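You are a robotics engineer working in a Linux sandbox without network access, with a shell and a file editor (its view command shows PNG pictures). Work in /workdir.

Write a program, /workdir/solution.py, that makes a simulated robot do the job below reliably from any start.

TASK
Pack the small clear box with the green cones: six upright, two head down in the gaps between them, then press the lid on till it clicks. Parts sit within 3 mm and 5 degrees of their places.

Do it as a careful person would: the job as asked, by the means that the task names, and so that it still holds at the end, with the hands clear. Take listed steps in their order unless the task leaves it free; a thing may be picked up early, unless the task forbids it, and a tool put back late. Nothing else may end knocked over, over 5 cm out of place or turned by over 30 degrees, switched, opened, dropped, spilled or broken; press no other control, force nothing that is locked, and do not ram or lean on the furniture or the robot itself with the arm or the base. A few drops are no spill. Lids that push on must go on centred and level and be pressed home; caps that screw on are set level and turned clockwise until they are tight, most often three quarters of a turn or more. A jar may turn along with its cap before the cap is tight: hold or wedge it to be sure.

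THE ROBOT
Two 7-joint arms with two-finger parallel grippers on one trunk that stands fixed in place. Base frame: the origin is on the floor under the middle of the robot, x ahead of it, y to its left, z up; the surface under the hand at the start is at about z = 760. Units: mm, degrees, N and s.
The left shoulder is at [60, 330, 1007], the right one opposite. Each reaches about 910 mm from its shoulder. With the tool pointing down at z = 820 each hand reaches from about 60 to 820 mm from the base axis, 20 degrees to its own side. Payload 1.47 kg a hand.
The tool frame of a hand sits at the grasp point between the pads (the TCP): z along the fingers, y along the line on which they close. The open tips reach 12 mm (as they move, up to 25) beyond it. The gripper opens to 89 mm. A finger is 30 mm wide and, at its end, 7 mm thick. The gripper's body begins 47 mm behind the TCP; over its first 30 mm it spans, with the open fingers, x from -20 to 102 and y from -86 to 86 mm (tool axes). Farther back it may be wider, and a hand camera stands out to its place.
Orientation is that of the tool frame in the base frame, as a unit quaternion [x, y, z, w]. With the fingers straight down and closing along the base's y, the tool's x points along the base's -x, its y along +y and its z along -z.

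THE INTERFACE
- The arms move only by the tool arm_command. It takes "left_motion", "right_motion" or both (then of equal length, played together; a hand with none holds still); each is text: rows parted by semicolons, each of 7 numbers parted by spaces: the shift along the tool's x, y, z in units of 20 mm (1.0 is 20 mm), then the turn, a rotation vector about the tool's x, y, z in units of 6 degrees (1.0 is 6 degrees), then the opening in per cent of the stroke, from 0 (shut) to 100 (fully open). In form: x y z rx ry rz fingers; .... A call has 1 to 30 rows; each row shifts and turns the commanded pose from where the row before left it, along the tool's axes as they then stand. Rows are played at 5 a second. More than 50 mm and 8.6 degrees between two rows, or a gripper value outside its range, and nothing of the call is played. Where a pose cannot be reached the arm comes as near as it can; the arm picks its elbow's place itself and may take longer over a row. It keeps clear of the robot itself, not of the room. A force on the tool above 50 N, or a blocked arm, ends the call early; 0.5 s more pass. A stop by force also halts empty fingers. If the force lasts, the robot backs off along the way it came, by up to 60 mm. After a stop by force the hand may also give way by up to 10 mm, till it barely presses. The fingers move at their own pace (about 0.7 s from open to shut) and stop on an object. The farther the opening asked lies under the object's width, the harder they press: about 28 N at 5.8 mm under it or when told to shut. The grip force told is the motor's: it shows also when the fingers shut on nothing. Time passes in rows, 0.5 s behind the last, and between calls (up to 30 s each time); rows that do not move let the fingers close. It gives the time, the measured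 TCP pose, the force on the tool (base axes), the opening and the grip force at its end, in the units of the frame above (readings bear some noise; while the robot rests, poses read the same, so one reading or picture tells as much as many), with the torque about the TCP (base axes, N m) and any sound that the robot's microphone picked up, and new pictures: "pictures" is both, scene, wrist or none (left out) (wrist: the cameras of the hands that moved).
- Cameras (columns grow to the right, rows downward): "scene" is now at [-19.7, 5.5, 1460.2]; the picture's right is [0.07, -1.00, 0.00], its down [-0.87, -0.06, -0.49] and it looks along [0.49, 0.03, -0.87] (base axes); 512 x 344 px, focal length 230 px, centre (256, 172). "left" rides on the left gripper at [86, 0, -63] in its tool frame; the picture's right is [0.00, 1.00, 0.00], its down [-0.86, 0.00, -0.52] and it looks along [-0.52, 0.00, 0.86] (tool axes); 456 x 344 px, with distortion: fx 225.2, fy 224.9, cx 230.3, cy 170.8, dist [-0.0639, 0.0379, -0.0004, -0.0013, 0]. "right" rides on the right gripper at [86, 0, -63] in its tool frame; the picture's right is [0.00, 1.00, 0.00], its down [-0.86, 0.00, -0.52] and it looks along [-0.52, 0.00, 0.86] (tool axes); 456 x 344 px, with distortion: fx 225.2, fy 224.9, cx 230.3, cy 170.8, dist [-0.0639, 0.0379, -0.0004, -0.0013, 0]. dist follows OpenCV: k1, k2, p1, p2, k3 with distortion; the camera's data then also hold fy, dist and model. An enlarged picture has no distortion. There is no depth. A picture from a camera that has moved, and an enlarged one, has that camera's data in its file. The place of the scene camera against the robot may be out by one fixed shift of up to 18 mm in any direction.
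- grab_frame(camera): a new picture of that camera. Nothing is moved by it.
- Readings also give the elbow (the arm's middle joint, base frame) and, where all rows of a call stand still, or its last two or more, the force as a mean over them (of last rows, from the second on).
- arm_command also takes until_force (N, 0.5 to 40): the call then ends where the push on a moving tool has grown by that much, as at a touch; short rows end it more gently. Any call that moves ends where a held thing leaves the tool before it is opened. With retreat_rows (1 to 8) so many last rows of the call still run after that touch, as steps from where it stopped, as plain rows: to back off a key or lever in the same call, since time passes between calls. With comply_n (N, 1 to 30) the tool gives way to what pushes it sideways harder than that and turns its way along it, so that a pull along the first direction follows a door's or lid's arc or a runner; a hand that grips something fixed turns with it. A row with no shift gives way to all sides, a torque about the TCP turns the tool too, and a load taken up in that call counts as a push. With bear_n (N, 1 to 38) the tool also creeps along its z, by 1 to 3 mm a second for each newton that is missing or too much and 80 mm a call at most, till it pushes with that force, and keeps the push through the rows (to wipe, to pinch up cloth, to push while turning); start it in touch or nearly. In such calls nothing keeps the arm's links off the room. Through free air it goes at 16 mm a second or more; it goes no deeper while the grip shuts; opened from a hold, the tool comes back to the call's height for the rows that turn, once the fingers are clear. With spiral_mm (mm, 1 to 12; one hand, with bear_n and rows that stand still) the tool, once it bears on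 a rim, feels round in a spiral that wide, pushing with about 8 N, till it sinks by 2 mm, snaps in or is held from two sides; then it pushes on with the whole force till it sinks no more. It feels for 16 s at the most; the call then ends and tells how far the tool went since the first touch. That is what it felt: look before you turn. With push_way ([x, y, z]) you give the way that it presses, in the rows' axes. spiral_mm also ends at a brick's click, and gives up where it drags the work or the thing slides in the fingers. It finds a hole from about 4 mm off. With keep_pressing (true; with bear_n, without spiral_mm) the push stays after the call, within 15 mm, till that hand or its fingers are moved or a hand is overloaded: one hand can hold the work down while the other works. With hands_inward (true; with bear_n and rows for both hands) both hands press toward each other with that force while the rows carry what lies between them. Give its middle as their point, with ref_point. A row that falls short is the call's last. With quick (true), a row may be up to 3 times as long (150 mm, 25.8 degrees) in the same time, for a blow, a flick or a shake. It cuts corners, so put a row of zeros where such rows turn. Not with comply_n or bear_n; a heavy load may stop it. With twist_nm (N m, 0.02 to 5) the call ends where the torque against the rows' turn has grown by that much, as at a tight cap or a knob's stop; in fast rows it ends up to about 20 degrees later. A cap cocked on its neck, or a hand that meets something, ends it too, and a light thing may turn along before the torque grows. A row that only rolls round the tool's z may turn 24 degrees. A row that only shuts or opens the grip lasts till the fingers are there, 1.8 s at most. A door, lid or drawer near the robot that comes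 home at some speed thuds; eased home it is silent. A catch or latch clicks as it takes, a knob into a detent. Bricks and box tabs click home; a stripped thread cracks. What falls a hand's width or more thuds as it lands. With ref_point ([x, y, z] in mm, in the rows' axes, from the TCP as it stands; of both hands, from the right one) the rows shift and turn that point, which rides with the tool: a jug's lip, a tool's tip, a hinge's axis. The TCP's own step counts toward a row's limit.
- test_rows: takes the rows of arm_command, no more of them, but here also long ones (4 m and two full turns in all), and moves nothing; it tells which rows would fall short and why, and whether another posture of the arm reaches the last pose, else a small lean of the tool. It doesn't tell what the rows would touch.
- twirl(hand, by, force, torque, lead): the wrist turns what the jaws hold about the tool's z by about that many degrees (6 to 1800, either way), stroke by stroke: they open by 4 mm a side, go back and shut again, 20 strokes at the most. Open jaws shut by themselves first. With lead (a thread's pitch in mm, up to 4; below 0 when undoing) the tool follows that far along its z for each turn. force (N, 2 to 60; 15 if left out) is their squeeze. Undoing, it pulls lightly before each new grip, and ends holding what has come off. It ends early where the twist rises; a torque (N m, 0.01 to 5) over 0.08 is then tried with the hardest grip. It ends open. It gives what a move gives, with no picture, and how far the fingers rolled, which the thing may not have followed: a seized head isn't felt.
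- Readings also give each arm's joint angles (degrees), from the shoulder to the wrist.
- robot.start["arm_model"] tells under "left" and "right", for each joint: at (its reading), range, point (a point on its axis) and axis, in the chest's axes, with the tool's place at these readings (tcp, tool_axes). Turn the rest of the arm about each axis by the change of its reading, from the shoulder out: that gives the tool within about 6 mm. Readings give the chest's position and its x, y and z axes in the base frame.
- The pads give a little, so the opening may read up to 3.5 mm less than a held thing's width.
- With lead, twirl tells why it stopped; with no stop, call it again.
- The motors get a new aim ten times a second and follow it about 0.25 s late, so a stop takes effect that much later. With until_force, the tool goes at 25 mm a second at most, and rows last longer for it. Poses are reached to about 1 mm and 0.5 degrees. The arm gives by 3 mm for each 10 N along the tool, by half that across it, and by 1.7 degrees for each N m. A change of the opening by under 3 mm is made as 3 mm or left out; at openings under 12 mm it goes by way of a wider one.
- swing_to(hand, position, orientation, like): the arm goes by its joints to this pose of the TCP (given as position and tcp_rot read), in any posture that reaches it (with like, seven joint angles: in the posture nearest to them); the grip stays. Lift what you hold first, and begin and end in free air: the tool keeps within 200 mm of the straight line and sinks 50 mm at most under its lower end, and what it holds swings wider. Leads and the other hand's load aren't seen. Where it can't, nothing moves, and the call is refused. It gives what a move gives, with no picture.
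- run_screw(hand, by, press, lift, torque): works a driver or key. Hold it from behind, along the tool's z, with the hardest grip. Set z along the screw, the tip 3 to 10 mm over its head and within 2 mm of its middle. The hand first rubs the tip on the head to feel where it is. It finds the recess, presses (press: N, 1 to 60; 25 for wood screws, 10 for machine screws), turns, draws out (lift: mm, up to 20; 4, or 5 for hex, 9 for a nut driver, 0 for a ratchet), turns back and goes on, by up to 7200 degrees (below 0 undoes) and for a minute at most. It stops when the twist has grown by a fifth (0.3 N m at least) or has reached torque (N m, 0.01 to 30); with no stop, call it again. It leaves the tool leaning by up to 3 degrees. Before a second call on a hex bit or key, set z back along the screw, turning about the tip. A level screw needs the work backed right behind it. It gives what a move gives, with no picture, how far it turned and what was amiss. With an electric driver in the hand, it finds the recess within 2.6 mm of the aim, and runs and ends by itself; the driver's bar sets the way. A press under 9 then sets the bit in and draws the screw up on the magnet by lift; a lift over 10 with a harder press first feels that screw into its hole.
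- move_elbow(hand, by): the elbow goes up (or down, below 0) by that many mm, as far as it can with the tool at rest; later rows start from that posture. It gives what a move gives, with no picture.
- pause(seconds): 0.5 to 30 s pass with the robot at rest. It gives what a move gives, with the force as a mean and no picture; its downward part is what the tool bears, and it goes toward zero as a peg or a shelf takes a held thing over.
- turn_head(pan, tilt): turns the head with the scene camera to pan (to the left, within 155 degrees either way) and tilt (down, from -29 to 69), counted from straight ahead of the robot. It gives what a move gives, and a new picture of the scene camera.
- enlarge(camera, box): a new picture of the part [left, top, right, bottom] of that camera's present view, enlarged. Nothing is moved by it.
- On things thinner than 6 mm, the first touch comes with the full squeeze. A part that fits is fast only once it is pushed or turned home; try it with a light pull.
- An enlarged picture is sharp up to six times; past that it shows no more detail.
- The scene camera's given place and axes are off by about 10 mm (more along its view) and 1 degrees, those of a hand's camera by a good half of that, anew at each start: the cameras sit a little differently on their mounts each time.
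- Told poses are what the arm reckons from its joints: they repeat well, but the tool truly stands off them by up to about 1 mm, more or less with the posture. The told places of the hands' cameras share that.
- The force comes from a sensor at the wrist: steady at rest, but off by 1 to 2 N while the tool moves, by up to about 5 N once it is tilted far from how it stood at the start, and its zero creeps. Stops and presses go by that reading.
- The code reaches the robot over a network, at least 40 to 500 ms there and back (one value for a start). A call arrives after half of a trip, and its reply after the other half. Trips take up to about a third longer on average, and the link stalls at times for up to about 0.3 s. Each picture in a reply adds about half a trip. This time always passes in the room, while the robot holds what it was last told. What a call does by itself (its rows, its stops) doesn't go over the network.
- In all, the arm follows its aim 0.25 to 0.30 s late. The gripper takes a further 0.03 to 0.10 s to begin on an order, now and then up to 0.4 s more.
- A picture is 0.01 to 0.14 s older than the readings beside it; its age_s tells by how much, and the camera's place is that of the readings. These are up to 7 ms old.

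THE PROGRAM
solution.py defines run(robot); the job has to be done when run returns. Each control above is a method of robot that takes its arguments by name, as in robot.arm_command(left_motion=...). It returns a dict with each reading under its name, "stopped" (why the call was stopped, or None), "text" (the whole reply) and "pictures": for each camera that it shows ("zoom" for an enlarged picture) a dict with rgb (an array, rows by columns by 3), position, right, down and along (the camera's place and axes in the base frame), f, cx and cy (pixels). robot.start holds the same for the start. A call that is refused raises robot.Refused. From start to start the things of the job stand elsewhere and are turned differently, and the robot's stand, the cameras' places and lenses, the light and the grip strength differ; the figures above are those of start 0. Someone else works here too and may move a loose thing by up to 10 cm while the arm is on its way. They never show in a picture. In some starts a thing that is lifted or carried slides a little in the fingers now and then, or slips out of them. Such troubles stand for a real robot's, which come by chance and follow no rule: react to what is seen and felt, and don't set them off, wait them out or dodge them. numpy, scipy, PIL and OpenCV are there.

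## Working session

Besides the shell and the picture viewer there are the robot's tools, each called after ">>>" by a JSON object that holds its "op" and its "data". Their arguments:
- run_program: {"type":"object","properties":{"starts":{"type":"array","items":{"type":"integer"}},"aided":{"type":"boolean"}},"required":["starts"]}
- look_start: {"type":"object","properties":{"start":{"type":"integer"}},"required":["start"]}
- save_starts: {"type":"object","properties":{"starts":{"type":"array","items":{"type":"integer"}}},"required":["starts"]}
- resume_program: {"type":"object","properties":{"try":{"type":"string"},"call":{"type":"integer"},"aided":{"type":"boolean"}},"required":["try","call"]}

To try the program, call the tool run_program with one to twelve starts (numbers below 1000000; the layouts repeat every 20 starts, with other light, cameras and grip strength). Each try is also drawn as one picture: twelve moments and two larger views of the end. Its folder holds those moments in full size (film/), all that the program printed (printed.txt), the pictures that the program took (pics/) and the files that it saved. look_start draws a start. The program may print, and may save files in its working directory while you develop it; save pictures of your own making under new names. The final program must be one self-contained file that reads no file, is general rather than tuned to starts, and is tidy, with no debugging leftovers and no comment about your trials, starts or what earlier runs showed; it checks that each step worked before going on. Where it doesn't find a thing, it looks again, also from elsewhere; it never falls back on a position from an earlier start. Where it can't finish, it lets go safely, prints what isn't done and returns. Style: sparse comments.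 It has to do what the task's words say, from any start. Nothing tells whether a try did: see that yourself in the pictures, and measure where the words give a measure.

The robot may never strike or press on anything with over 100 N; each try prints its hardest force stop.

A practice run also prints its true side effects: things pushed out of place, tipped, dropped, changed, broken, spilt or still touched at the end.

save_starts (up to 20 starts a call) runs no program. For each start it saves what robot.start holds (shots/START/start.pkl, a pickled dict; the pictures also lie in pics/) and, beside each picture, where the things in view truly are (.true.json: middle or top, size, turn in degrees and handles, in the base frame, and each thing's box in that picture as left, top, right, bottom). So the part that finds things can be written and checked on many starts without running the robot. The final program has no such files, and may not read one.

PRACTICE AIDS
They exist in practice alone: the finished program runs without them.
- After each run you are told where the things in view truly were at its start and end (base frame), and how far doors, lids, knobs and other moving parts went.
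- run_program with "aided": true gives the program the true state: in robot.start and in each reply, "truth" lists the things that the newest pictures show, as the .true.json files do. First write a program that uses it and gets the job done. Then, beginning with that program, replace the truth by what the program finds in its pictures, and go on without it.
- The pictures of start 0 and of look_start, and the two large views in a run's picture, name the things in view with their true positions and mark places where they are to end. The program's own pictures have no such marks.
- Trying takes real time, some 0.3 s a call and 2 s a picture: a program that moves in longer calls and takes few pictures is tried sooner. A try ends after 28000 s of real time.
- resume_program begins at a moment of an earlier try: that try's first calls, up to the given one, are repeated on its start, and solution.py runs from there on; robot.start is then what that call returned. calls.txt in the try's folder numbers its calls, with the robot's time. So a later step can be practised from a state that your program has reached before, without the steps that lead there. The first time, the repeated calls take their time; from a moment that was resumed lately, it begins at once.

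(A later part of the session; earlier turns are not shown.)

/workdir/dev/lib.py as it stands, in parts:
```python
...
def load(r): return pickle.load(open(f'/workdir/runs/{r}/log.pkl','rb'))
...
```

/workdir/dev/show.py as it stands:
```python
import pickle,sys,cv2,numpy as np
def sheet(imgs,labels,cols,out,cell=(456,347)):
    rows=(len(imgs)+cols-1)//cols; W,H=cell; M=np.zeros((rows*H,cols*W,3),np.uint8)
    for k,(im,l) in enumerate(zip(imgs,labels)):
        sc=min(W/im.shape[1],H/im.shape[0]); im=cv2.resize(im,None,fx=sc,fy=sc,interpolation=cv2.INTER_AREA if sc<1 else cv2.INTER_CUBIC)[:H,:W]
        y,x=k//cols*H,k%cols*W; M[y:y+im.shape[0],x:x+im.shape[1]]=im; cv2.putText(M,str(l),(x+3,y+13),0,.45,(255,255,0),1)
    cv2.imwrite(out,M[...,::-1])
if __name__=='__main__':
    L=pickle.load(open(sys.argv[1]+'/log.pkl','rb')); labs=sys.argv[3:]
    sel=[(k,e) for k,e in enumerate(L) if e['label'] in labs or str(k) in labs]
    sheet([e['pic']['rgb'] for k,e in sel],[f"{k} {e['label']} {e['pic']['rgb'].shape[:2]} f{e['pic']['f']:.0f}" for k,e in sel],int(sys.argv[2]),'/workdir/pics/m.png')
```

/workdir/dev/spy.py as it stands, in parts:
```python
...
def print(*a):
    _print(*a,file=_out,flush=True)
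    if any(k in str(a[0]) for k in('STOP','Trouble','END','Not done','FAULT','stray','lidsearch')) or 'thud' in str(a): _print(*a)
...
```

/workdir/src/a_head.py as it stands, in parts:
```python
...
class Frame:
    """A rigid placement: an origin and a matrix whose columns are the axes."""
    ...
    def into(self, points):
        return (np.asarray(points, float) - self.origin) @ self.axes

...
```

```bash
cd /workdir && sed -n 330,640p src/e_job.py; cat dev/spy.py
```

```text
        self.grip(grasp, cone, CONE_SHELL, 0.0)
        table.remove(cone)
        if goal.lean is not ANYHOW:
            if abs(arm.width - grasp.width) > 3.5:
                arm.load = None
                raise Trouble('the fingers did not close on the cone as planned')
            arm.load = arm.load.moved([0, -arm.load.out(UP * (30 if grasp.width < 16 else 0))[1], 0])
        self.lift(grasp)
        return True

    def put_pose(self, arm, goal, yaw):
        poses, _ = cone_puts(self.table, [yaw], arm.load, arm.width, goal)
        if not len(poses):
            poses, cost = cone_puts(self.table, arm.yaws(self.table.box.yaw, 15), arm.load, arm.width, goal)
            cost = cost + effort(arm, poses, 50) + turning(poses, arm.aim)
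            if not np.isfinite(cost).any():
                raise Trouble('the hand has no room to set the cone down')
            poses = poses[[np.argmin(cost)]]
        if goal.place in SLOTS:
            poses[0, :3] -= Frame.level([0, 0, 0], poses[0, 3]).out([*arm.drift, 0])
        elif goal.place in GAPS:
            poses[0, :3] -= SWING * np.sign(poses[0, 4]) * heading(poses[0, 3])
        return poses[0]

    def put_cone(self, arm, goal, yaw):
        table = self.table
        for _ in range(2):
            put = self.put_pose(arm, goal, yaw)
            self.travel(arm, table.aloft(put, self.shape(arm))[0])
            if goal.place is None:
                view = self.look_at_load(arm)
            else:
                view = self.look_at_load(arm, table.box.out(RIM_LINE), table.box.out(RIM_LINE * 1.15))
            self.check_load(arm, view)
            if goal.place in SLOTS:
                self.locate_box(view.without([(view.hand * arm.load).out(CONE_SHELL)]))
            put = self.put_pose(arm, goal, put[3])
            arm.move([raised(put, arm.aim[2] - put[2])], step=8)
            falls = put[2] > goal.pose_for(arm.load, put[3])[2] + 2
            touched = arm.lower(put if falls else raised(put, -1.5))
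            self.report('put', touched, arm.pose - put, put[2] - goal.pose_for(arm.load, put[3])[2])
            if not touched or arm.pose[2] < put[2] + (30 if goal.place is None else 5):
                return self.let_go(arm, arm.width + 5.5)
            arm.move([raised(arm.aim, 20)], step=10)
        raise Trouble('the cone met something on its way down')

    def move_cone(self, choices):
        """Carries out the first of the (cone, goal) choices for which there is a way."""
        table = self.table
        for cone, goal in choices:
            grasp = self.choose(lambda arm: cone_plans(table, arm, cone, goal), 30)
            if grasp is not None:
                break
        else:
            raise Trouble('no cone can be taken')
        arm, from_jig = grasp.arm, table.at_jig(cone)
        self.report('move', cone, goal, grasp)
        if not self.take_cone(grasp, cone, goal):
            return
        cone = self.put_cone(arm, goal, grasp.put[3])
        yaw = arm.aim[3]
        if goal.place is None:
            table.loose.append(cone)
            for view in self.views_of(arm, cone_middle(cone), (90, 90)):
                self.note(view)
            if from_jig:
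                self.inspect(arm)
            return
        table.packed[goal.place] = cone
        self.inspect(arm)
        if goal.place in SLOTS and goal.place in table.packed:
            miss = Frame.level(table.box.out(goal.spot), yaw).into(table.packed[goal.place].origin)[:2]
            arm.drift = np.clip(arm.drift + 0.35 * miss, -1.2, 1.2)

    def choices(self, place):
        """What may be done to fill a place, best first."""
        table = self.table
        target = Goal.in_box(table, place)
        stand, lay, drop = (Goal(table, table.free_spot(), lean) for lean in (UPRIGHT, LYING, ANYHOW))
        cones = sorted(table.loose, key=lambda cone: apart(cone, table.model((0, 0))))
        inside = [cone for cone in cones if table.in_box(cone)]
        if inside:
            if len(inside) == 1 and stands(inside[0]) and place in SLOTS:
                yield inside[0], target
            inside.sort(key=lambda cone: -cone_middle(cone)[2])
            yield from ((cone, stand if stands(cone) else drop) for cone in inside)
            uprights = [cone for cone in table.packed.values() if stands(cone)]
            yield from ((cone, stand) for cone in sorted(uprights, key=lambda cone: apart(cone, inside[0])))
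            return
        ready = [cone for cone in cones if stands(cone) == (place in SLOTS)]
        yield from ((cone, drop) for cone in cones if table.at_jig(cone) and not stands(cone))
        yield from ((cone, target) for cone in ready)
        yield from ((cone, stand if stands(cone) else drop) for cone in ready)
        others = [cone for cone in cones if cone not in ready]
        yield from ((cone, lay if abs(cone.z[2]) > 0.9 else stand) for cone in others)
        yield from ((cone, stand if stands(cone) else drop) for cone in others)

    def seat(self):
        return self.table.box.moved(UP * LID_RESTING)

    def take_lid(self):
        """Lifts the lid; gives None where a close look has called for another plan."""
        table, lid = self.table, self.table.lid
        if lid is None:
            raise Trouble('the lid was not found')
        grasp = self.choose(lambda arm: lid_plans(table, arm, self.seat()), 45)
        if grasp is None:
            raise Trouble('the lid cannot be taken')
        arm, arm.opening = grasp.arm, grasp.opening
        self.travel(arm, grasp.hover)
        if not self.lid_at_box():
            self.note(arm.look(lid.origin + grid([-70, 70], [-70, 70], [0, LID_HEIGHT])))
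            if table.lid is None or table.lid is lid:
                self.tried.append((arm.side, grasp.pick))
                raise Trouble('the lid was not seen where it was expected')
            turn = wrap(table.lid.yaw - lid.yaw, 180)
            if abs(turn) > 8 or np.linalg.norm(table.lid.origin - lid.origin) > 8:
                return None
            lid = Frame.level(table.lid.origin, lid.yaw + turn)
            grasp.follow(lid, turn)
        self.lid_trace, table.lid = lid, None
        self.grip(grasp, lid, LID_SHELL, grasp.width - 10)
        if not self.lift(grasp):
            raise Trouble('the lid was not seen in the hand')
        return grasp

    def put_lid(self):
        table = self.table
        grasp = self.take_lid()
        if grasp is None:
            return
        arm = grasp.arm
        for allowed in (2.5, 2.5, 6.0):
            put = lid_pose(arm.load, self.seat(), grasp.put[3])
            self.travel(arm, table.aloft(put, self.shape(arm))[0])
            view = self.look_at_load(arm, table.box.out(RIM_LINE * 1.1))
            self.check_load(arm, view)
            self.locate_box(view, 2.5)
            put = lid_pose(arm.load, self.seat(), put[3])
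            arm.move([raised(put, arm.aim[2] - put[2])], step=8)
            arm.heard = ''
            touched = arm.lower(raised(put, -2), last=9, step=0.35)
            self.report('put', touched, arm.pose - put, 0)
            if arm.pose[2] < put[2] + allowed:
                self.lid_trace = table.lid = self.let_go(arm, grasp.width + 12)
                self.check_seat(arm)
                return
            arm.move([raised(arm.aim, 20)], step=10)
        raise Trouble('the lid would not go on')

    def check_seat(self, arm):
        """Measures whether the lid lies centred and level on the box."""
        table = self.table
        view = self.look_into_box(arm)
        lid, agreement = fit(lid_outlines(view), floating(table.lid, UP * 10, table.box), [2, 2, 1.5, 3, 3, 3], 3.0)
        self.report('lid', table.box.inverse() * lid, agreement)
        if agreement < 0.6:
            raise Trouble('the lid was not seen on the box')
        off = self.seat().into(lid.origin)
        square = angle_between(lid.z, UP) < 4 and abs(wrap(lid.yaw - table.box.yaw, 180)) < 3
        self.lid_on = square and np.all(np.abs(off) < [2.8, 2.8, 3.5]) and off[2] < 1.5
        self.lid_trace = table.lid = lid

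    def press_lid(self):
        table, arm = self.table, self.active
        top = np.array([*table.lid.origin[:2], self.seat().origin[2] + LID_HEIGHT])
        poses = np.array([pose_at(top, [15 * np.sign(tilt), 0, finger_reach(0)], yaw, tilt)
                          for yaw in arm.yaws(table.box.yaw, 30) for tilt in (0, 12, -12, 20, -20, 30, -30)])
        poses = poses[table.headroom(poses, hand_shape(0, 0), skip=table.lid) > -1]
        cost = effort(arm, poses, 20) + (poses[:, 4] / 8) ** 2 + turning(poses, arm.aim)
        press = next((pose for pose in poses[np.argsort(cost)[:20]]
                      if arm.reaches(self.route(arm, raised(pose, 20)), [raised(pose, -15)])), None)
        if press is None:
            raise Trouble('the lid cannot be reached for pressing')
        arm.opening = 0.0
        self.travel(arm, raised(press, 20))
        idle = arm.force[2]
        arm.lower(raised(press, -6))
        first = arm.pose.copy()
        for _ in range(14):
            arm.move([arm.aim + [*(0.6 * (first - arm.pose)[:2]), -2.0, 0, 0, 0]], rest=1, bearing=True)
            self.report('press', arm.pose - press, arm.force, arm.heard)
            if 'snap' in arm.heard or arm.force[2] - idle > 40:
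                break
        arm.move([raised(press, 30)], step=12)
        self.lid_shut = 'snap' in arm.heard
        if not self.lid_shut:
            raise Trouble('the lid did not click')
        self.check_seat(arm)

    def set_down(self, arm):
        """Puts whatever the hand still holds on a free spot of the cloth."""
        table = self.table
        spot = table.free_spot()
        if arm.load_shell is CONE_SHELL:
            goals = [Goal(table, spot, lean) for lean in (UPRIGHT, LYING, ANYHOW)]
            goal = next(goal for goal in goals if abs(goal.tilt_for(arm.load)) < 55)
            self.put_cone(arm, goal, arm.aim[3])
        else:
            put = lid_pose(arm.load, Frame.level(table.box.out(spot), (arm.frame * arm.load).yaw), arm.aim[3])
            self.travel(arm, table.aloft(put, self.shape(arm))[0])
            arm.lower(raised(put, -2))
            self.lid_trace = self.let_go(arm, STROKE)

    # The course of the job

    def prepare(self):
        self.park()
        for arm in self.arms:
            arm.move([arm.parking])
            arm.unwind()
        self.find_box()
        self.measure_leaflet(40.0)
        self.use(self.arms[0])
        _, self.eye.error, _ = calibrate([self.scene_rim], self.table.box, [0.3, 0.3, 0.3, 0.2], [15, 1])
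        self.park()
        self.measure_leaflet(3.0)
        self.survey()
        self.sweep()
        self.prepared = self.in_order = True

    def free_hand(self):
        arm = self.active
        if arm is None:
            return
        load, arm.load = arm.load, None
        arm.set_opening(arm.opening)
        if load is not None and arm.grips():
            arm.load = load
            self.set_down(arm)
            return
        if load is not None and arm.load_shell is LID_SHELL:
            self.lid_trace = arm.frame * load
        if arm.opening < arm.spread:
            arm.set_opening(arm.spread)
        arm.move([raised(arm.aim, 30)], step=15)

    def recover(self):
        """Takes stock anew after something has gone wrong."""
        table, arm = self.table, self.active or self.arms[0]
        self.free_hand()
        table.lid, self.lid_on = None, False
        self.survey()
        self.use(arm if arm.calibrated else self.arms[0])
        if table.lid is None and self.lid_trace is not None:
            self.find_lid(self.active)
        if not self.lid_at_box():
            self.inspect(self.active, thoroughly=True)
            self.sweep()
        elif np.linalg.norm(table.lid.origin - self.seat().origin) < 5:
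            self.check_seat(self.active)
        self.in_order = True

    def step(self):
        place = next((place for place in SLOTS + GAPS if place not in self.table.packed), None)
        if not self.prepared:
            self.prepare()
        elif not self.in_order:
            self.recover()
        elif place is not None:
            self.move_cone(self.choices(place))
        elif not self.lid_on:
            self.put_lid()
        else:
            self.press_lid()

    def left_undone(self):
        packed = self.table.packed
        undone = [f'{sum(place not in packed for place in places)} cone(s) to go in {way}'
                  for places, way in ((SLOTS, 'upright'), (GAPS, 'head down')) if not all(p in packed for p in places)]
        undone += [f'a cone stands {self.offset(place):.1f} mm off its place' for place in packed
                   if self.offset(place) > 3]
        return undone + ([] if self.lid_shut and self.lid_on else ['the lid is not shut'])

    def run(self):
        setbacks = 0
        for _ in range(70):
            try:
                self.step()
            except (Trouble, self.robot.Refused) as trouble:
                print('Trouble:', trouble)
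                setbacks, self.in_order = setbacks + 1, False
            if self.lid_shut or setbacks > 12:
                break
        for action in (self.free_hand, self.park):
            try:
                action()
            except (Trouble, self.robot.Refused) as trouble:
                print('Trouble:', trouble)
        undone = self.left_undone()
        print('Not done: ' + '; '.join(undone) if undone else 'The box is packed and its lid has clicked shut.')

    def report(self, *args):
        pass


def run(robot):
    Job(robot).run()


import pickle as _pk, sys as _sys, time as _time
np.set_printoptions(precision=1,suppress=True,linewidth=220)
_out=open('report.txt','w'); _print=print
def print(*a):
    _print(*a,file=_out,flush=True)
    if any(k in str(a[0]) for k in('STOP','Trouble','END','Not done','FAULT','stray','lidsearch')) or 'thud' in str(a): _print(*a)
FAULTS=globals().get('FAULTS')
class _Spy:
    def __init__(s,robot): s._r=robot; s.start=robot.start; s.Refused=robot.Refused; s.log=[]; s.truth=robot.start.get('truth'); s.t=0; s.job=None; s.n=0
    def __getattr__(s,name):
        f=getattr(s._r,name)
        def g(**kw):
            s.n+=1; r=f(**kw); s.t=r.get('time_s',s.t)
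            if r.get('stopped') and 'as much as' not in r['stopped']: print(f'   [{s.n} {s.t:.0f}s] STOP '+r['stopped'][:70])
            if r.get('heard'): print(f'   [{s.n} {s.t:.0f}s] HEARD',r['heard'])
            for cam,p in (r.get('pictures') or {}).items():
                fr=_sys._getframe(1); names=[]
                while fr: names.append(fr.f_code.co_name); fr=fr.f_back
                names=[n for n in names if n not in('look','look_at_load','look_into_box','g','views_of','<listcomp>')]
                s.truth=r.get('truth'); j=s.job; a=j.active; T=j.table; fz=lambda f:None if f is None else (f.origin,f.axes)
                eye=j.eye if kw.get('camera','scene')=='scene' else a.eye
                s.log.append(dict(n=s.n,label=names[0],cam=kw.get('camera'),pic=p,truth=s.truth,err=eye.error.copy(),box=fz(T.box),lid=fz(T.lid),gap=T.leaflet_gap,trace=fz(j.lid_trace),
                    packed={k:fz(v) for k,v in T.packed.items()},loose=[fz(c) for c in T.loose],
                    pose=None if a is None else a.pose.copy(),width=None if a is None else a.width,mount=None if a is None else fz(a.mount),load=None if a is None else fz(a.load)))
            return r
        return g
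def _report(j,kind,*a):
    s=j.robot; tr=s.truth or []; pre=f'[{s.n} {s.t:.0f}s p{len(s.log)-1}] {kind}'; T=j.table; arm=j.active
    def near(p,name):
        c=[t for t in tr if name in t['name']]
        return min(c,key=lambda t:np.linalg.norm(t['centre']-p)) if c else None
    if kind=='load':
        cone=arm.load_shell is CONE_SHELL; m=[0,0,20 if cone else 10.5]; p=arm.frame.out(a[0].out(m)); t=near(p,'green' if cone else 'lid')
        print(pre,'w%.1f/%.0fN'%(arm.width,arm.squeeze),'moved',a[0].out(m)-arm.load.out(m),'lean %.1f'%wrap(lean_in_hand(a[0])-lean_in_hand(arm.load)),'ag %.2f'%a[1],'' if t is None else f"truth-est {arm.frame.axes.T@(t['centre']-p)} tilt {t['tilt']} est {angle_between(arm.frame.axes@a[0].z,UP):.0f}")
    elif kind=='inspect':
        print(pre,' '.join('-' if p not in T.packed else '%.1f,%.1f'%tuple(T.box.into(cone_middle(T.packed[p]))[:2]-p) for p in SLOTS+GAPS),'loose',len(T.loose),'drift',arm.drift)
    elif kind in('stray','lidsearch'):
        if a[0] is None: _print(pre,None,file=_out); return
        p=a[0].out([0,0,20 if kind=='stray' else 10.5]); t=near(p,'green' if kind=='stray' else 'lid')
        print(pre,T.box.into(p),'tilt %.0f az %.0f'%(angle_between(a[0].z,UP),azimuth(a[0].z)),*['%.2f'%x for x in a[1:]],'' if t is None else f"truth-est {t['centre']-p} tilt {t['tilt']} yaw {t['yaw']}")
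    elif kind=='move': print(pre,T.box.into(cone_middle(a[0])),'tilt %.0f'%angle_between(a[0].z,UP),'->',a[1].spot,a[1].lean,a[2].arm.side,a[2].pick[3:5],a[2].put[3:5],'w %.1f/%.1f cost %.1f'%(a[2].width,a[2].opening,a[2].cost))
    elif kind=='put': print(pre,a[0],a[1],'fall %.1f'%a[2],'pose',arm.side,arm.pose[3:5])
    elif kind=='lid': print(pre,a[0].origin,'tilt %.1f yaw %.1f ag %.2f'%(angle_between(a[0].z,UP),wrap(a[0].yaw,180),a[1]))
    elif kind=='press':
        if 'snap' in a[2] or a[1][2]>30: print(pre,a[0][:3],a[1])
    else: print(pre,*a)
Job.report=_report
def run(robot):
    spy=_Spy(robot); job=spy.job=Job(spy); t=_time.time()
    if FAULTS: FAULTS(job)
    try: job.run()
    finally:
        try:
            tr=robot.grab_frame(camera='scene').get('truth')
            if tr and job.table.box is not None:
                T=job.table; lid=[t for t in tr if 'lid' in t['name']]; B=[t for t in tr if 'box' in t['name']]+[t for t in lid if job.lid_shut]
                b=Frame.level([*np.mean([x['centre'][:2] for x in B],0),760],T.box.yaw+wrap(B[0]['yaw']-T.box.yaw,180)) if B else T.box
                nom=np.array(SLOTS+GAPS); cs=[t for t in tr if 'green' in t['name']]
                off=[np.linalg.norm(nom-b.into(t['centre'])[:2],axis=1).min() for t in cs]
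                print('END off',np.array(off),'tilt',[t['tilt'] for t in cs],'lid',[(int(t['centre'][2]),t['tilt']) for t in lid],'mine',np.array([job.offset(p) for p in SLOTS+GAPS if p in T.packed]))
        except Exception as e: print('END fail',e)
        print('errors',job.eye.error,[a.eye.error for a in job.arms],'gap',job.table.leaflet_gap,'real %.0fs'%(_time.time()-t)); _pk.dump(spy.log,open('log.pkl','wb'))
```

```bash
cd /workdir && cat runs/027_start115/report.txt | cut -c1-220 | tail -32; echo; grep -n -B6 -A8 "Trouble" runs/027_start132/report.txt | cut -c1-200
```

```text
Trouble: a cone was not seen where it was expected
[126 179s p39] inspect -0.4,0.1 0.1,0.7 0.5,0.2 0.2,0.9 - - - - loose 4 drift [-0.2 -0.8]
[127 179s p39] move [  50.7 -111.6   20. ] tilt 0 -> [-22.4 -11.2   9.5] 180.0 left [26.2  0. ] [56.2  0. ] w 10.5/23.5 cost 0.2
[135 190s p41] load w9.9/28N moved [ 0.1 -0.1 -0. ] lean 0.5 ag 0.99 truth-est [ 0.3  0.2 -0.7] tilt 1 est 1
[137 193s p42] load w9.9/28N moved [-0.2 -0.  -0.2] lean 0.2 ag 0.56 truth-est [ 0.7  0.3 -1.2] tilt 1 est 1
[140 198s p42] put True [ 0.2 -0.2  0.2  0.1 -0.1 -0.3] fall 0.0 pose left [56.3 -0.7]
[145 203s p43] inspect -0.4,0.0 -0.1,0.5 0.4,0.1 0.1,0.7 0.3,-0.1 - - - loose 3 drift [-0.2 -0.8]
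[146 203s p43] move [-116.3 -140.3   20. ] tilt 0 -> [  0.  -11.2   9.5] 180.0 left [56.1  0. ] [56.1  0. ] w 9.7/22.7 cost 0.8
[154 215s p45] load w9.1/28N moved [ 0.   0.5 -0. ] lean 0.7 ag 1.00 truth-est [ 0.2 -0.7 -0.5] tilt 1 est 2
[156 219s p46] load w9.1/28N moved [-0.1 -0.  -0.2] lean 0.1 ag 0.62 truth-est [ 0.4  0.2 -0.4] tilt 1 est 1
[159 224s p46] put False [ 0.2 -0.6  0.6  0.2  0.   0.2] fall 0.0 pose left [56.3 -0.8]
[164 229s p47] inspect -0.4,-0.0 -0.1,0.5 0.4,0.1 0.2,0.7 0.3,-0.1 0.1,-0.4 - - loose 2 drift [-0.4 -0.7]
[165 229s p47] move [124.7 -68.8   7. ] tilt 99 -> [-11.5   0.    9.5] 0.0 left [134.5 -40. ] [11.2 40.9] w 20.8/33.8 cost 8.3
[173 242s p49] load w20.8/28N moved [-0.5  0.7  0.5] lean 0.0 ag 0.96 truth-est [ 1.3  0.5 -1.2] tilt 99 est 99
[175 248s p50] load w20.8/28N moved [ 0. -0.  0.] lean -0.0 ag 0.00 truth-est [ 0.8  0.1 -0.9] tilt 178 est 178
[178 252s p50] put False [-0.1  0.5  0.3  0.1 -0.   0.1] fall 10.0 pose left [11.4 40.6]
[183 258s p51] inspect -0.4,0.2 0.2,1.0 0.7,0.3 0.4,1.0 0.2,0.0 0.2,0.0 1.3,1.7 - loose 1 drift [-0.6 -0.7]
[184 258s p51] move [ 114.8 -121.3    7. ] tilt 99 -> [11.5  0.   9.5] 0.0 left [-25.4  30. ] [116.2 -50.9] w 20.8/33.8 cost 10.4
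[192 272s p53] load w20.8/28N moved [-0.5  0.3  0.2] lean -0.3 ag 0.96 truth-est [ 0.8  0.1 -0.7] tilt 99 est 99
[194 277s p54] load w20.8/28N moved [0.1 0.  0.1] lean -0.0 ag 0.64 truth-est [ 1.  -0.5 -0.5] tilt 180 est 180
[197 282s p54] put False [-0.6 -0.1 -0.1  0.2  0.1  0.1] fall 18.3 pose left [116.4 -50.7]
[202 287s p55] inspect -0.4,-0.1 0.1,0.7 0.6,0.1 0.3,0.7 0.0,-0.4 0.1,-0.1 0.8,1.6 0.5,-0.9 loose 0 drift [-0.6 -0.7]
[211 301s p57] load w46.0/8N moved [0.1 0.3 0.4] lean 0.2 ag 0.94 truth-est [ 0.5 -0.5 -0.2] tilt 0 est 1
[213 305s p58] load w52.5/28N moved [-0.3  0.  -0.3] lean 0.3 ag 0.94 truth-est [ 0.4 -0.1 -0.6] tilt 1 est 0
[216 312s p58] put True [ 0.   0.6 -0.   0.   0.2  0.1] fall 0.0 pose left [147.  -28.2]
[221 317s p59] lid [-0.5  0.8 33.7] tilt 1.7 yaw -0.0 ag 0.96
   [233 331s] HEARD snap
[233 331s p59] press [ 0.4 -0.2 -2.7] [-2.4  0.2 17.6]
[237 335s p60] lid [-1.2  0.2 32.9] tilt 0.9 yaw -0.0 ag 1.00
The box is packed and its lid has clicked shut.
END off [0.8 2.6 0.7 1.4 1.4 1.6 2.5 3. ] tilt [0, 0, 0, 0, 0, 0, 180, 180] lid [(803, 0)] mine [0.4 0.7 0.6 0.8 0.4 0.2 1.8 1. ]
errors [ 6.  11.7 -3.9  0.1 -0.1 -0.4] [array([ 3.3, -0.1, -4.4, -0.4, -0.5,  0.1]), array([0., 0., 0., 0., 0., 0.])] gap 66.0 real 452s

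27-[140 199s p37] load w9.6/28N moved [-0.1 -0.5  0. ] lean 0.9 ag 0.95 truth-est [ 0.5  0.4 -0.6] tilt 1 est 1
28-[142 202s p38] load w9.6/28N moved [ 0.1 -0.  -0.1] lean 0.5 ag 0.96 truth-est [ 0.8 -0.  -0.3] tilt 1 est 0
29-[145 207s p38] put False [ 0.3 -0.2  0.4  0.1 -0.4 -0.1] fall 0.0 pose left [194.4  -1.7]
30-[150 212s p39] inspect -0.5,0.3 0.7,0.4 0.4,0.7 -0.0,1.4 1.0,0.7 0.3,1.1 - - loose 2 drift [-1.2 -0.2]
31-[151 212s p39] move [124.6 -68.4   6.9] tilt 99 -> [-11.5   0.    9.5] 0.0 left [ 91.9 -40. ] [59.3 40.9] w 20.8/33.8 cost 8.7
32-[159 227s p41] load w20.7/28N moved [-0.5  0.5  0.4] lean -0.0 ag 0.97 truth-est [ 0.9  1.1 -0.8] tilt 99 est 99
33:Trouble: the left arm did not get through: out of reach
34-[163 235s p42] load w20.7/27N moved [-0.1  0.   0.2] lean -0.3 ag 0.96 truth-est [1.1 0.6 0.1] tilt 99 est 99
35-[166 240s p42] put False [-0.3 -0.  -0.9  0.1  0.2  0.2] fall 0.0 pose left [ 70.5 -39.4]
36-[179 261s p49] inspect -0.3,0.1 0.8,0.2 0.3,0.5 -0.0,1.1 1.3,0.4 0.4,0.8 - - loose 2 drift [-1.2 -0.1]
37-[180 261s p49] move [  -0.3 -110.     7.3] tilt 99 -> [-11.5   0.    9.5] 0.0 left [ 68.2 -35. ] [59.3 45.9] w 20.8/33.8 cost 8.8
38-[188 274s p51] load w20.7/28N moved [-0.6  0.5  0.6] lean 0.5 ag 0.96 truth-est [ 1.2  1.1 -0.5] tilt 99 est 100
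39-[190 278s p52] load w20.7/28N moved [ 0.   0.2 -0. ] lean -0.0 ag 0.17 truth-est [ 1.1  0.6 -0.5] tilt 178 est 178
40-[193 282s p52] put False [ 0.1  0.7 -0.2  0.1 -0.1 -0. ] fall 12.4 pose left [59.4 45.2]
41-[198 288s p53] inspect -0.3,0.2 0.7,0.1 0.5,0.4 -0.0,1.1 1.3,0.4 0.5,0.6 0.6,0.7 - loose 1 drift [-1.2 -0.1]
```

```bash
cd /workdir && cat dev/t53.py; cat dev/lib.py; cd dev && timeout 500 python t53.py '02[57]*'
```

```text
import sys; sys.path.insert(0,'/workdir/dev')
from lib import *
np.set_printoptions(precision=1,floatmode='fixed',sign=' ')
for d in sorted(sum([glob.glob('/workdir/runs/'+g) for g in sys.argv[1:]],[])):
    run=os.path.basename(d)
    if not os.path.exists(d+'/log.pkl'): continue
    L=load(run); ks=[k for k,e in enumerate(L[:-1]) if e['label']=='inspect' and len(L[k+1]['packed'])==8]
    if not ks: continue
    k=ks[0]; n=L[k+1]; box=Frame(*n['box']); mine={p:box.into(cone_middle(Frame(*c)))[:2] for p,c in n['packed'].items()}
    ups=[p for p in mine if p[1]!=0]; gaps=sorted(p for p in mine if p[1]==0)
    out=[run,'mine',np.concatenate([mine[g]-[np.sign(g[0])*11.5,0] for g in gaps])]
    for j in [k]+[j for j in range(k+1,len(L)) if L[j]['label']=='check_seat']:
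        tr=[t for t in L[j]['truth'] if 'green inc' in t['name']]
        if len(tr)<8: continue
        P=box.into([t['centre'] for t in tr])[:,:2]; near=lambda p:np.argmin(np.linalg.norm(P-p,axis=1))
        shift=np.mean([P[near(p)]-mine[p] for p in ups],0)
        out+=['|',np.concatenate([P[near(g)]-shift-[np.sign(g[0])*11.5,0] for g in gaps]),''.join(' t%d'%tr[near(g)]['tilt'] for g in gaps if tr[near(g)]['tilt']<180),'s',shift]
    print(*out)
import pickle,sys,time,glob,os
from multiprocessing import Pool
sys.path.insert(0,'/workdir/dev')
from show import sheet
for _f in sorted(glob.glob('/workdir/src/[a-d]_*.py')): exec(compile(open(_f).read(),_f,'exec'))
np.set_printoptions(precision=2,suppress=True,linewidth=200)
def load(r): return pickle.load(open(f'/workdir/runs/{r}/log.pkl','rb'))
def draw(view,shapes,outlines=(),k=2):
    im=cv2.resize(np.clip(view.rgb,0,255).astype(np.uint8),None,fx=k,fy=k,interpolation=cv2.INTER_CUBIC)
    for P in shapes:
        h=view.hull(P); cv2.polylines(im,[np.round(((h.points[h.vertices]+.5)*k-.5)*16).astype(np.int32)],True,(255,0,0),1,cv2.LINE_AA,4)
    for o in outlines:
        for p,w in zip(o.pixels,o.weights):
            if w>0: cv2.circle(im,tuple(np.round((p+.5)*k-.5).astype(int).tolist()),1,(0,int(255*w),255),-1)
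    return im
def true_box(L):
    b=[t for e in L for t in e['truth'] or [] if 'box' in t['name']][0]; return Frame.level([*b['centre'][:2],760],b['yaw'])
RIM_LINE=rounded((37.35,25.85),8.5,RIM)
def mount_of(run,side):
    n=int(run.split('start')[1]); s=pickle.load(open(f'/workdir/shots/{n%20}/start.pkl','rb'))
    hand=Frame(s[side+'_position'],Rotation.from_quat(s[side+'_tcp_rot']).as_matrix())
    return hand.inverse()*told_camera(s['pictures'][side])
def calib(L,off=(0,0,0)):
    box=true_box(L).moved(off); outs=[]
    for e in L:
        if e['label']=='calib':
            b,a,o=find_rim(View(e['pic']),box,30,range(-8,9,4),(-8,0,8)); outs.append(o)
    b,err,ag=calibrate(outs,box,[20,20,.7,5])
    return b,err
025_start100 mine [-1.1  0.9  0.7 -0.7] | [-0.9  1.0  1.0 -1.2]  s [-0.3 -0.6] | [-1.4  1.1  0.6 -0.1]  s [ 0.2 -0.7] | [-1.3  0.4  0.7 -0.8]  s [-0.1 -1.0]
025_start101 mine [-1.5 -1.1 -0.2 -1.6] | [-1.4 -0.9 -0.0 -1.3]  s [ 0.9  0.4] | [-2.0 -1.3 -0.6 -1.7]  s [ 0.6  0.2] | [-1.8 -1.2 -0.4 -1.6]  s [ 0.5  0.1]
025_start102 mine [ 0.8 -1.5 -0.2 -0.2] | [ 0.8 -2.0  0.3 -0.5]  s [-0.1  0.1] | [ 0.1 -0.9 -0.6 -0.4]  s [-0.3  0.2] | [ 0.4 -0.8 -0.2 -0.3]  s [-0.6  0.1]
025_start103 mine [ 1.2  0.8 -0.5 -0.2] | [ 2.0 -0.0 -0.0 -0.5]  s [-0.4  0.2] | [ 2.4 -1.2  0.4 -1.7]  s [ 0.0 -0.6] | [ 2.0 -1.2  0.1 -1.7]  s [-0.7 -0.6]
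025_start106 mine [ 1.3 -0.8  0.1 -0.5] | [ 1.2 -1.2  0.3 -0.1]  s [-0.5  0.3] | [ 1.0 -1.3  0.4 -1.1]  s [-0.3  0.3] | [ 1.2 -1.2  0.5 -1.1]  s [-0.5  0.3]
025_start18 mine [-0.7  0.2 -0.5  1.3] | [-0.7  0.4 -0.7  1.0]  s [-0.5 -0.4] | [-0.7  0.4 -0.7  1.0]  s [-0.5 -0.4] | [-0.9  0.0  0.1  1.6]  s [-1.3 -1.0]
027_start114 mine [-0.5  0.3  1.3 -0.2] | [-0.6  0.8  1.6  0.0]  s [ 0.2 -0.0] | [-0.3 -0.4  1.1 -0.7]  s [ 0.1 -0.2] | [-0.2  0.3  1.2  0.1]  s [ 0.6 -0.1]
027_start115 mine [ 0.8  1.6  0.5 -0.9] | [ 0.6  2.0  0.0 -1.0]  s [ 0.2 -0.2] | [-0.6  2.0 -0.6  1.8]  s [ 0.3  1.4] | [ 0.6  2.0 -0.3  1.2]  s [-0.9  1.4]
027_start116 mine [-0.2 -0.0 -0.8  0.4] | [-0.6  0.0 -0.6  0.3]  s [-0.1 -0.2] | [ 0.9  0.2  0.9  0.5]  s [ 0.4 -0.3] | [ 1.1  0.1  0.1  0.3]  s [ 0.3 -1.1]
027_start117 mine [-0.2  1.3  1.8  0.1] | [ 0.4  0.9  2.5  0.2]  s [-0.6 -0.3] | [ 0.4  1.6  2.5 -0.2]  s [-0.6  0.0] | [-0.3  1.5  1.9 -0.2]  s [-0.9 -1.0]
027_start118 mine [ 0.9 -1.3  0.6 -1.7] | [ 1.3 -1.7  0.3 -2.2]  s [-0.4 -0.1] | [ 0.3 -1.2  0.3 -1.7]  s [ 0.5 -0.7] | [ 0.5 -1.2  0.5 -1.7]  s [ 0.4 -0.6]
027_start119 mine [-0.1  0.4 -0.7 -1.2] | [-0.1  0.7  0.2 -0.9]  s [-0.4  0.2] | [-0.1  0.7  0.2 -0.9]  s [-0.4  0.2] | [-0.1  0.7 -0.8 -0.7]  s [-0.6 -0.8]
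027_start124 mine [ 1.7 -0.1 -0.1  1.9] | [ 1.5  0.2  0.1  1.6]  s [-0.1  0.5] | [ 1.5  0.2  0.1  1.6]  s [-0.1  0.5] | [ 1.8 -0.3 -0.5  2.2]  s [ 0.5 -0.1]
027_start125 mine [-0.4  0.5  0.9 -1.3] | [ 0.2  0.5  1.2 -1.5]  s [-0.6 -0.7] | [ 2.0 -1.3  0.3 -0.8]  s [ 0.3 -1.4] | [ 1.4 -1.0  0.7 -0.2]  s [-0.1 -2.0]
027_start127 mine [ 0.7 -0.3  0.2 -0.1] | [ 1.1 -0.7  0.1 -0.5]  s [ 0.0  0.0] | [ 1.1 -0.7  0.1 -0.5]  s [ 0.0  0.0] | [ 0.5 -0.1  0.5  0.2]  s [-0.4 -0.6]
027_start128 mine [-0.8  0.3  0.2 -1.4] | [-0.7  0.3  0.5 -1.8]  s [-0.4  0.1] | [-0.7  0.3  0.5 -1.8]  s [-0.4  0.1] | [-0.7  0.3  0.5 -1.8]  s [-1.6 -0.7]
027_start131 mine [-2.0 -0.5  0.2 -0.6] | [-2.4 -0.2  0.2 -0.8]  s [ 0.1 -0.2] | [-2.4 -0.2  0.2 -0.8]  s [ 0.1 -0.2] | [-1.7 -0.7  0.6  0.1]  s [-1.6 -1.5]
027_start132 mine [ 0.6  0.7 -0.1 -0.8] | [ 0.4  1.2 -0.3 -0.3]  s [ 0.1 -0.2] | [-0.5  1.3 -1.2 -0.3]  s [ 0.0 -0.0] | [-0.6  0.6 -1.3 -0.9]  s [-0.1 -0.3]
```

```bash
cd /workdir && ls runs/027_start115/ runs/027_start115/* | head -40; cd dev; python - <<'P'
import sys; sys.path.insert(0,'/workdir/dev')
from lib import *
L=load('027_start115')
for k in (55,58,59,60):
    e=L[k]; box=Frame(*e['box']); print(k,e['label'],box.origin,box.yaw)
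    for t in e['truth']:
        print('   ',t['name'],t['centre'],box.into(t['centre']),t.get('yaw'),t.get('tilt'))
P
```

```text
runs/027_start115/calls.txt
runs/027_start115/film.png
runs/027_start115/log.pkl
runs/027_start115/printed.txt
runs/027_start115/report.txt
runs/027_start115/solution.py

runs/027_start115/:
calls.txt
film
film.png
log.pkl
pics
printed.txt
report.txt
solution.py

runs/027_start115/film:
00_0s.png
01_15s.png
02_47s.png
03_66s.png
04_90s.png
05_109s.png
06_139s.png
07_167s.png
08_210s.png
09_248s.png
10_312s.png
11_344s.png

runs/027_start115/pics:
000_left.json
000_left.png
000_right.json
000_right.png
000_scene.json
000_scene.png
006_scene.json
006_scene.png
55 inspect [636.93  76.4  759.65] -33.80383472237918
    green incense cone [612.0, 79.0, 790.0] [-22.16 -11.71  30.35] 177.0 0
    green incense cone [630.0, 67.0, 790.0] [ -0.53 -11.67  30.35] 176.0 0
    green incense cone [625.0, 98.0, 790.0] [-21.93  11.31  30.35] -140.0 0
    green incense cone [650.0, 55.0, 790.0] [ 22.77 -10.51  30.35] -95.0 0
    green incense cone [662.0, 73.0, 790.0] [22.72 11.12 30.35] -17.0 0
    green incense cone [644.0, 86.0, 790.0] [ 0.53 11.91 30.35] 48.0 0
    green incense cone [646.0, 69.0, 790.0] [11.65 -1.1  30.35] -65.0 180
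    green incense cone [629.0, 84.0, 790.0] [-10.82   1.9   30.35] 10.0 180
    raised clear lid [778.0, -23.0, 770.0] [172.52  -4.11  10.35] -39.0 0
    small clear box [637.0, 76.0, 783.0] [ 0.28 -0.29 23.35] -34.0 0
    packing leaflet [727.0, 213.0, 893.0] [ -1.15 163.62 133.35] -34.0 0
58 put_lid [636.97  76.56 759.56] -33.81327404902212
    green incense cone [612.0, 79.0, 790.0] [-22.1  -11.87  30.44] 177.0 0
    green incense cone [630.0, 67.0, 790.0] [ -0.47 -11.82  30.44] 176.0 0
    green incense cone [625.0, 98.0, 790.0] [-21.87  11.15  30.44] -140.0 0
    green incense cone [650.0, 55.0, 790.0] [ 22.83 -10.66  30.44] -95.0 0
    green incense cone [662.0, 73.0, 790.0] [22.78 10.97 30.44] -17.0 0
    green incense cone [644.0, 86.0, 790.0] [ 0.59 11.76 30.44] 48.0 0
    green incense cone [646.0, 69.0, 790.0] [11.72 -1.26 30.44] -65.0 180
    green incense cone [629.0, 84.0, 790.0] [-10.76   1.75  30.44] 10.0 180
    raised clear lid [637.0, 77.0, 820.0] [-0.21  0.38 60.44] -34.0 1
    small clear box [637.0, 76.0, 783.0] [ 0.34 -0.45 23.44] -34.0 0
    packing leaflet [727.0, 213.0, 893.0] [ -1.12 163.46 133.44] -34.0 0
59 check_seat [637.34  76.28 759.36] -33.72571047467216
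    green incense cone [613.0, 81.0, 790.0] [-22.87  -9.59  30.64] 176.0 0
    green incense cone [632.0, 69.0, 790.0] [-0.4  -9.02 30.64] 174.0 0
    green incense cone [625.0, 100.0, 790.0] [-23.43  12.87  30.64] -142.0 0
    green incense cone [651.0, 55.0, 790.0] [ 23.17 -10.12  30.64] -95.0 0
    green incense cone [663.0, 74.0, 790.0] [22.61 12.35 30.64] -19.0 0
    green incense cone [645.0, 87.0, 790.0] [ 0.42 13.16 30.64] 45.0 0
    green incense cone [648.0, 73.0, 790.0] [10.69  3.19 30.64] -66.0 180
    green incense cone [629.0, 86.0, 790.0] [-12.33   3.45  30.64] 9.0 180
    raised clear lid [637.0, 77.0, 805.0] [-0.68  0.4  45.64] -34.0 0
    small clear box [637.0, 77.0, 783.0] [-0.68  0.4  23.64] -34.0 0
    packing leaflet [727.0, 213.0, 893.0] [ -1.34 163.49 133.64] -34.0 0
60 check_seat [637.34  76.28 759.36] -33.72571047467216
    green incense cone [612.0, 81.0, 790.0] [-23.7  -10.15  30.64] 176.0 0
    green incense cone [631.0, 70.0, 790.0] [-1.79 -8.75 30.64] 174.0 0
    green incense cone [624.0, 100.0, 790.0] [-24.27  12.32  30.64] -142.0 0
    green incense cone [650.0, 56.0, 790.0] [21.79 -9.84 30.64] -95.0 0
    green incense cone [662.0, 75.0, 790.0] [21.22 12.62 30.64] -19.0 0
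    green incense cone [644.0, 88.0, 790.0] [-0.97 13.44 30.64] 45.0 0
    green incense cone [647.0, 73.0, 790.0] [ 9.85  2.63 30.64] -67.0 180
    green incense cone [629.0, 86.0, 790.0] [-12.33   3.45  30.64] 9.0 180
    raised clear lid [637.0, 77.0, 803.0] [-0.68  0.4  43.64] -34.0 0
    small clear box [637.0, 77.0, 783.0] [-0.68  0.4  23.64] -34.0 0
    packing leaflet [727.0, 213.0, 893.0] [ -1.34 163.49 133.64] -34.0 0
```

```bash
cd /workdir && ls dev; sed -n 205,240p runs/027_start115/calls.txt | cut -c1-260; cat runs/027_start115/printed.txt
```

```text
aided_job.py
base.py
e1.py
e2.py
e3.py
e4.py
e5.py
ed.py
f_dl.py
f_up.py
faults.py
kin.py
lib.py
p1.py
plan.py
plan2.py
plan3.py
probe1.py
probe2.py
probe3.py
probe4.py
probe5.py
reach.py
show.py
spy.py
t1.py
t2.py
t3.py
t4.py
t40.py
t41.py
t42.py
t43.py
t44.py
t45.py
t46.py
t47.py
t48.py
t49.py
t5.py
t50.py
t51.py
t52.py
t53.py
t6.py
t60.py
t61.py
t61b.py
t62.py
t63.py
t64.py
t65.py
t66.py
t7.py
t8.py
205 292.7 s enlarge
206 293.6 s arm_command
207 295.5 s arm_command
208 297.5 s arm_command
209 299.4 s arm_command
210 301.0 s arm_command
211 301.1 s enlarge
212 304.7 s arm_command
213 304.8 s enlarge
214 305.6 s arm_command
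215 306.6 s arm_command
216 312.4 s arm_command
217 313.6 s arm_command
218 314.9 s arm_command
219 315.5 s test_rows
220 317.4 s arm_command
221 317.5 s enlarge
222 317.8 s test_rows
223 320.6 s arm_command
224 321.8 s arm_command
225 323.4 s arm_command
226 324.4 s arm_command
227 325.3 s arm_command
228 326.3 s arm_command
229 327.3 s arm_command
230 328.3 s arm_command
231 329.2 s arm_command
232 330.2 s arm_command
233 331.2 s arm_command
234 332.6 s arm_command
235 333.1 s test_rows
236 335.1 s arm_command
237 335.2 s enlarge
238 336.2 s arm_command
239 337.2 s arm_command
240 342.6 s arm_command
Trouble: a cone was not seen where it was expected
END off [0.8 2.6 0.7 1.4 1.4 1.6 2.5 3. ] tilt [0, 0, 0, 0, 0, 0, 180, 180] lid [(803, 0)] mine [0.4 0.7 0.6 0.8 0.4 0.2 1.8 1. ]
```

```bash
cd /workdir && cat dev/e5.py; echo ------; cat dev/e4.py; echo -----; cat dev/probe5.py | head -80; ls -la runs | head -20; ls -la /workdir/runs/027_start115/
```

```text
def run(robot):
    L=Arm(robot,'left'); R=Arm(robot,'right')
    def t(rows):
        r=robot.test_rows(left_motion='; '.join(' '.join('%.4f'%x for x in row) for row in rows)); print({k:v for k,v in r.items() if k not in('pictures',)}); print()
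    t([[0,0,1,0,0,0,100]])
    t([[-10,0,0,0,0,0,100],[-20,0,0,0,0,0,100],[20,0,0,0,0,0,100]])
    t([[0,0,0,0,0,20,100],[0,0,0,0,0,-20,100]])
    t([[0,0,0,0,0,-25,100],[0,0,0,0,0,-25,100]])
    t([[0,-20,0,0,0,0,100]])
    t([[15,-10,5,0,0,0,100]])
    R.go([300,-380,1050])
    L.go([419,66,900])
    for tgt in ([419,66,900],[425,70,870],[425,70,840],[400,100,850]):
        for i in range(4):
            L.p=L.mp.copy(); L.R=L.mR.copy(); L.go(tgt,DOWN)
            p=robot.enlarge(camera='left',box=[0,0,456,344])['pictures']['zoom']; print('    cam',L.mR.T@(p['position']-L.mp),p['f'],p['cx'],p['cy'],p['rgb'].shape) if i in(0,3) else None
    r=L.go([900,66,900]); print(r['text']); r=L.send([[2,0,0,0,0,0,100]]); print(L.mp, r['text'][-300:])
------
def frame(z,xhint):
    z=np.array(z,float); z/=np.linalg.norm(z); x=xhint-z*(z@xhint); x/=np.linalg.norm(x); return np.array([x,np.cross(z,x),z]).T
def hd(a): return np.array([np.cos(np.radians(a)),np.sin(np.radians(a)),0])
Z=np.array([0,0,1.])
def tr(r): print([(t['name'][-4:],t['centre'],t['tilt'],t['yaw'],t['foot_top_z']) for t in r['truth'] if 'clear' in t['name']])
def extra(r):
    l=r['text'].split('\n'); print('   >>',[x for x in l if not x.startswith(('left_','right_','chest','head','time','left joints'))],[k for k in r if k not in K])
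def run(robot):
    global K
    robot.start.update(robot.pause(seconds=0.5)); K=set(robot.start)
    L=Arm(robot,'left'); R=Arm(robot,'right'); L.grip=85
    sc=robot.grab_frame(camera='scene')['pictures']['scene']
    def zs(P,n):
        c=proj(sc,P); zoom(robot,'scene',[c[0]-42,c[1]-28,c[0]+42,c[1]+28],n)
    Rl=Rz(2+90)@DOWN
    L.go([443,-81,760+22+8],Rl,step=10,until_force=3)
    for g in [64,60,56,52]:
        L.fingers(g,2)
    zoom(robot,'left',[120,100,340,270],'l1'); zs([443,-81,790],'l1s')
    L.go([443,-81,860],step=20)
    zoom(robot,'left',[120,100,340,270],'l2')
    L.go([419,66,860],Rz(97)@DOWN); tr(robot.grab_frame(camera='left'))
    L.go([419,66,838],step=5,until_force=3)
    r=L.go([419,66,820],step=2,until_force=4); extra(r)
    zoom(robot,'left',[120,70,340,240],'l3'); tr(robot.grab_frame(camera='left'))
    L.fingers(75,2)
    L.go([419,66,860],step=10)
    zoom(robot,'left',[120,70,340,240],'l4'); tr(robot.grab_frame(camera='left'))
    L.fingers(30,2)
    r=L.go([419,66,835],step=2,until_force=3); extra(r)
    for i in range(14):
        r=L.go(L.p-[0,0,1.2],still=2); extra(r)
        if L.F[2]>40: break
    zoom(robot,'left',[120,70,340,240],'l5'); tr(robot.grab_frame(camera='left'))
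    r=L.go([419,66,880],step=10); extra(r)
    zoom(robot,'left',[120,70,340,240],'l6'); tr(robot.grab_frame(camera='left'))
-----
import numpy as np, pickle
def run(robot):
    np.set_printoptions(precision=1,suppress=True,linewidth=200); log=[]
    def show(r,t):
        z=robot.enlarge(camera='left',box=[150,110,310,270]); log.append((t,z['pictures']['zoom'],z['truth'],r['left_position'],r['left_contact_force']))
    show(robot.start,'s')
    show(robot.pause(seconds=20),'p')
    g=100*43/88.8
    for k in range(14):
        r=robot.arm_command(left_motion=f'0 0 0.05 0 0 0 {g}; 0 0 0 0 0 0 {g}'); show(r,k)
        if k==6: show(robot.pause(seconds=10),'p')
        if r['left_contact_force'][2]>4: break
    show(robot.pause(seconds=10),'p')
    g=100*65/88.8; r=robot.arm_command(left_motion=f'0 0 0 0 0 0 {g}; 0 0 0 0 0 0 {g}'); show(r,'open')
    show(robot.pause(seconds=20),'p')
    pickle.dump(log,open('probe.pkl','wb'))
total 300
drwxr-xr-x 75 agent agent 4096 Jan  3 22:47 .
drwxr-xr-x  9 agent agent 4096 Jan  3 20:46 ..
drwxr-xr-x  3 agent agent 4096 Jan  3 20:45 002_start1
drwxr-xr-x  2 agent agent 4096 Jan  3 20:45 003_start0
drwxr-xr-x  2 agent agent 4096 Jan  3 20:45 004_start0
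drwxr-xr-x  2 agent agent 4096 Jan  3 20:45 005_start0
drwxr-xr-x  2 agent agent 4096 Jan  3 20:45 006_start0
drwxr-xr-x  2 agent agent 4096 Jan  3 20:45 007_start0
drwxr-xr-x  2 agent agent 4096 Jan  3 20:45 008_start0
drwxr-xr-x  2 agent agent 4096 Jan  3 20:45 009_start12
drwxr-xr-x  2 agent agent 4096 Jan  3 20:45 010_start12
drwxr-xr-x  2 agent agent 4096 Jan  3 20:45 010_start3
drwxr-xr-x  2 agent agent 4096 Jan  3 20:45 011_start12
drwxr-xr-x  2 agent agent 4096 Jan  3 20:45 011_start14
drwxr-xr-x  2 agent agent 4096 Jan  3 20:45 011_start3
drwxr-xr-x  2 agent agent 4096 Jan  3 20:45 012_start14
drwxr-xr-x  2 agent agent 4096 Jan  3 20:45 013_start0
drwxr-xr-x  2 agent agent 4096 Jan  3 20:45 014_start1
drwxr-xr-x  2 agent agent 4096 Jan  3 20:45 014_start11
total 31000
drwxr-xr-x  4 agent agent     4096 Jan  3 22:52 .
drwxr-xr-x 75 agent agent     4096 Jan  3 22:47 ..
-rw-r--r--  1 agent agent     5311 Jan  1  1970 calls.txt
drwxr-xr-x  2 agent agent     4096 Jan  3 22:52 film
-rw-r--r--  1 agent agent  1623920 Jan  1  1970 film.png
-rw-r--r--  1 agent agent 29982782 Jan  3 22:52 log.pkl
drwxr-xr-x  2 agent agent     4096 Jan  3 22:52 pics
-rw-r--r--  1 agent agent      181 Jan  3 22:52 printed.txt
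-rw-r--r--  1 agent agent     5328 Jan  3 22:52 report.txt
-rw-r--r--  1 agent agent    90680 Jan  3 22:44 solution.py
```

```bash
cd /workdir && cp solution.py dev/solution_dev_c5.py && cat > dev/probe6.py <<'P'
import numpy as np, pickle
from scipy.spatial.transform import Rotation
def run(robot):
    np.set_printoptions(precision=1,suppress=True,linewidth=250); log=[]
    R=Rotation.from_quat(robot.start['left_tcp_rot']).as_matrix(); p0=np.array(robot.start['left_position']); first={}
    def show(r,t):
        z=robot.enlarge(camera='left',box=[130,90,330,290]); log.append((t,z['pictures']['zoom'],z['truth'],r['left_position'],r['left_contact_force']))
        tr=[x for x in z['truth'] if 'leaflet' not in x['name']]
        P=np.array([x['centre'] for x in tr])
        first.setdefault('P',P)
        d=(P-first['P']).astype(int) if len(P)==len(first['P']) else P
        print(t,np.array(r['left_position'])-p0,'F',np.array(r['left_contact_force']),'w%.1f/%.0f'%(r['left_gripper_width'],r['left_grip_force']),' '.join('%d,%d'%tuple(x[:2]) for x in d),'lidz',P[-2][2],(r.get('stopped') or '')[:10])
    def row(d,g): return ' '.join('%.5f'%x for x in [*(np.array(d)@R/20),0,0,0,100*g/88.8])
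    show(robot.start,'s')
    for k in range(14):
        r=robot.arm_command(left_motion='; '.join([row([0,0,-0.35],43)]*3),until_force=3); show(r,k)
        if r['stopped'] or r['left_contact_force'][2]>4: break
    show(robot.pause(seconds=2),'p')
    r=robot.arm_command(left_motion='; '.join([row([0,0,0],65)]*2)); show(r,'open')
    for k in range(4):
        r=robot.arm_command(left_motion='; '.join([row([0,0,11],65)])); show(r,'up')
    pickle.dump(log,open('probe.pkl','wb'))
P
cp dev/probe6.py solution.py
```

```text
(no output)
```

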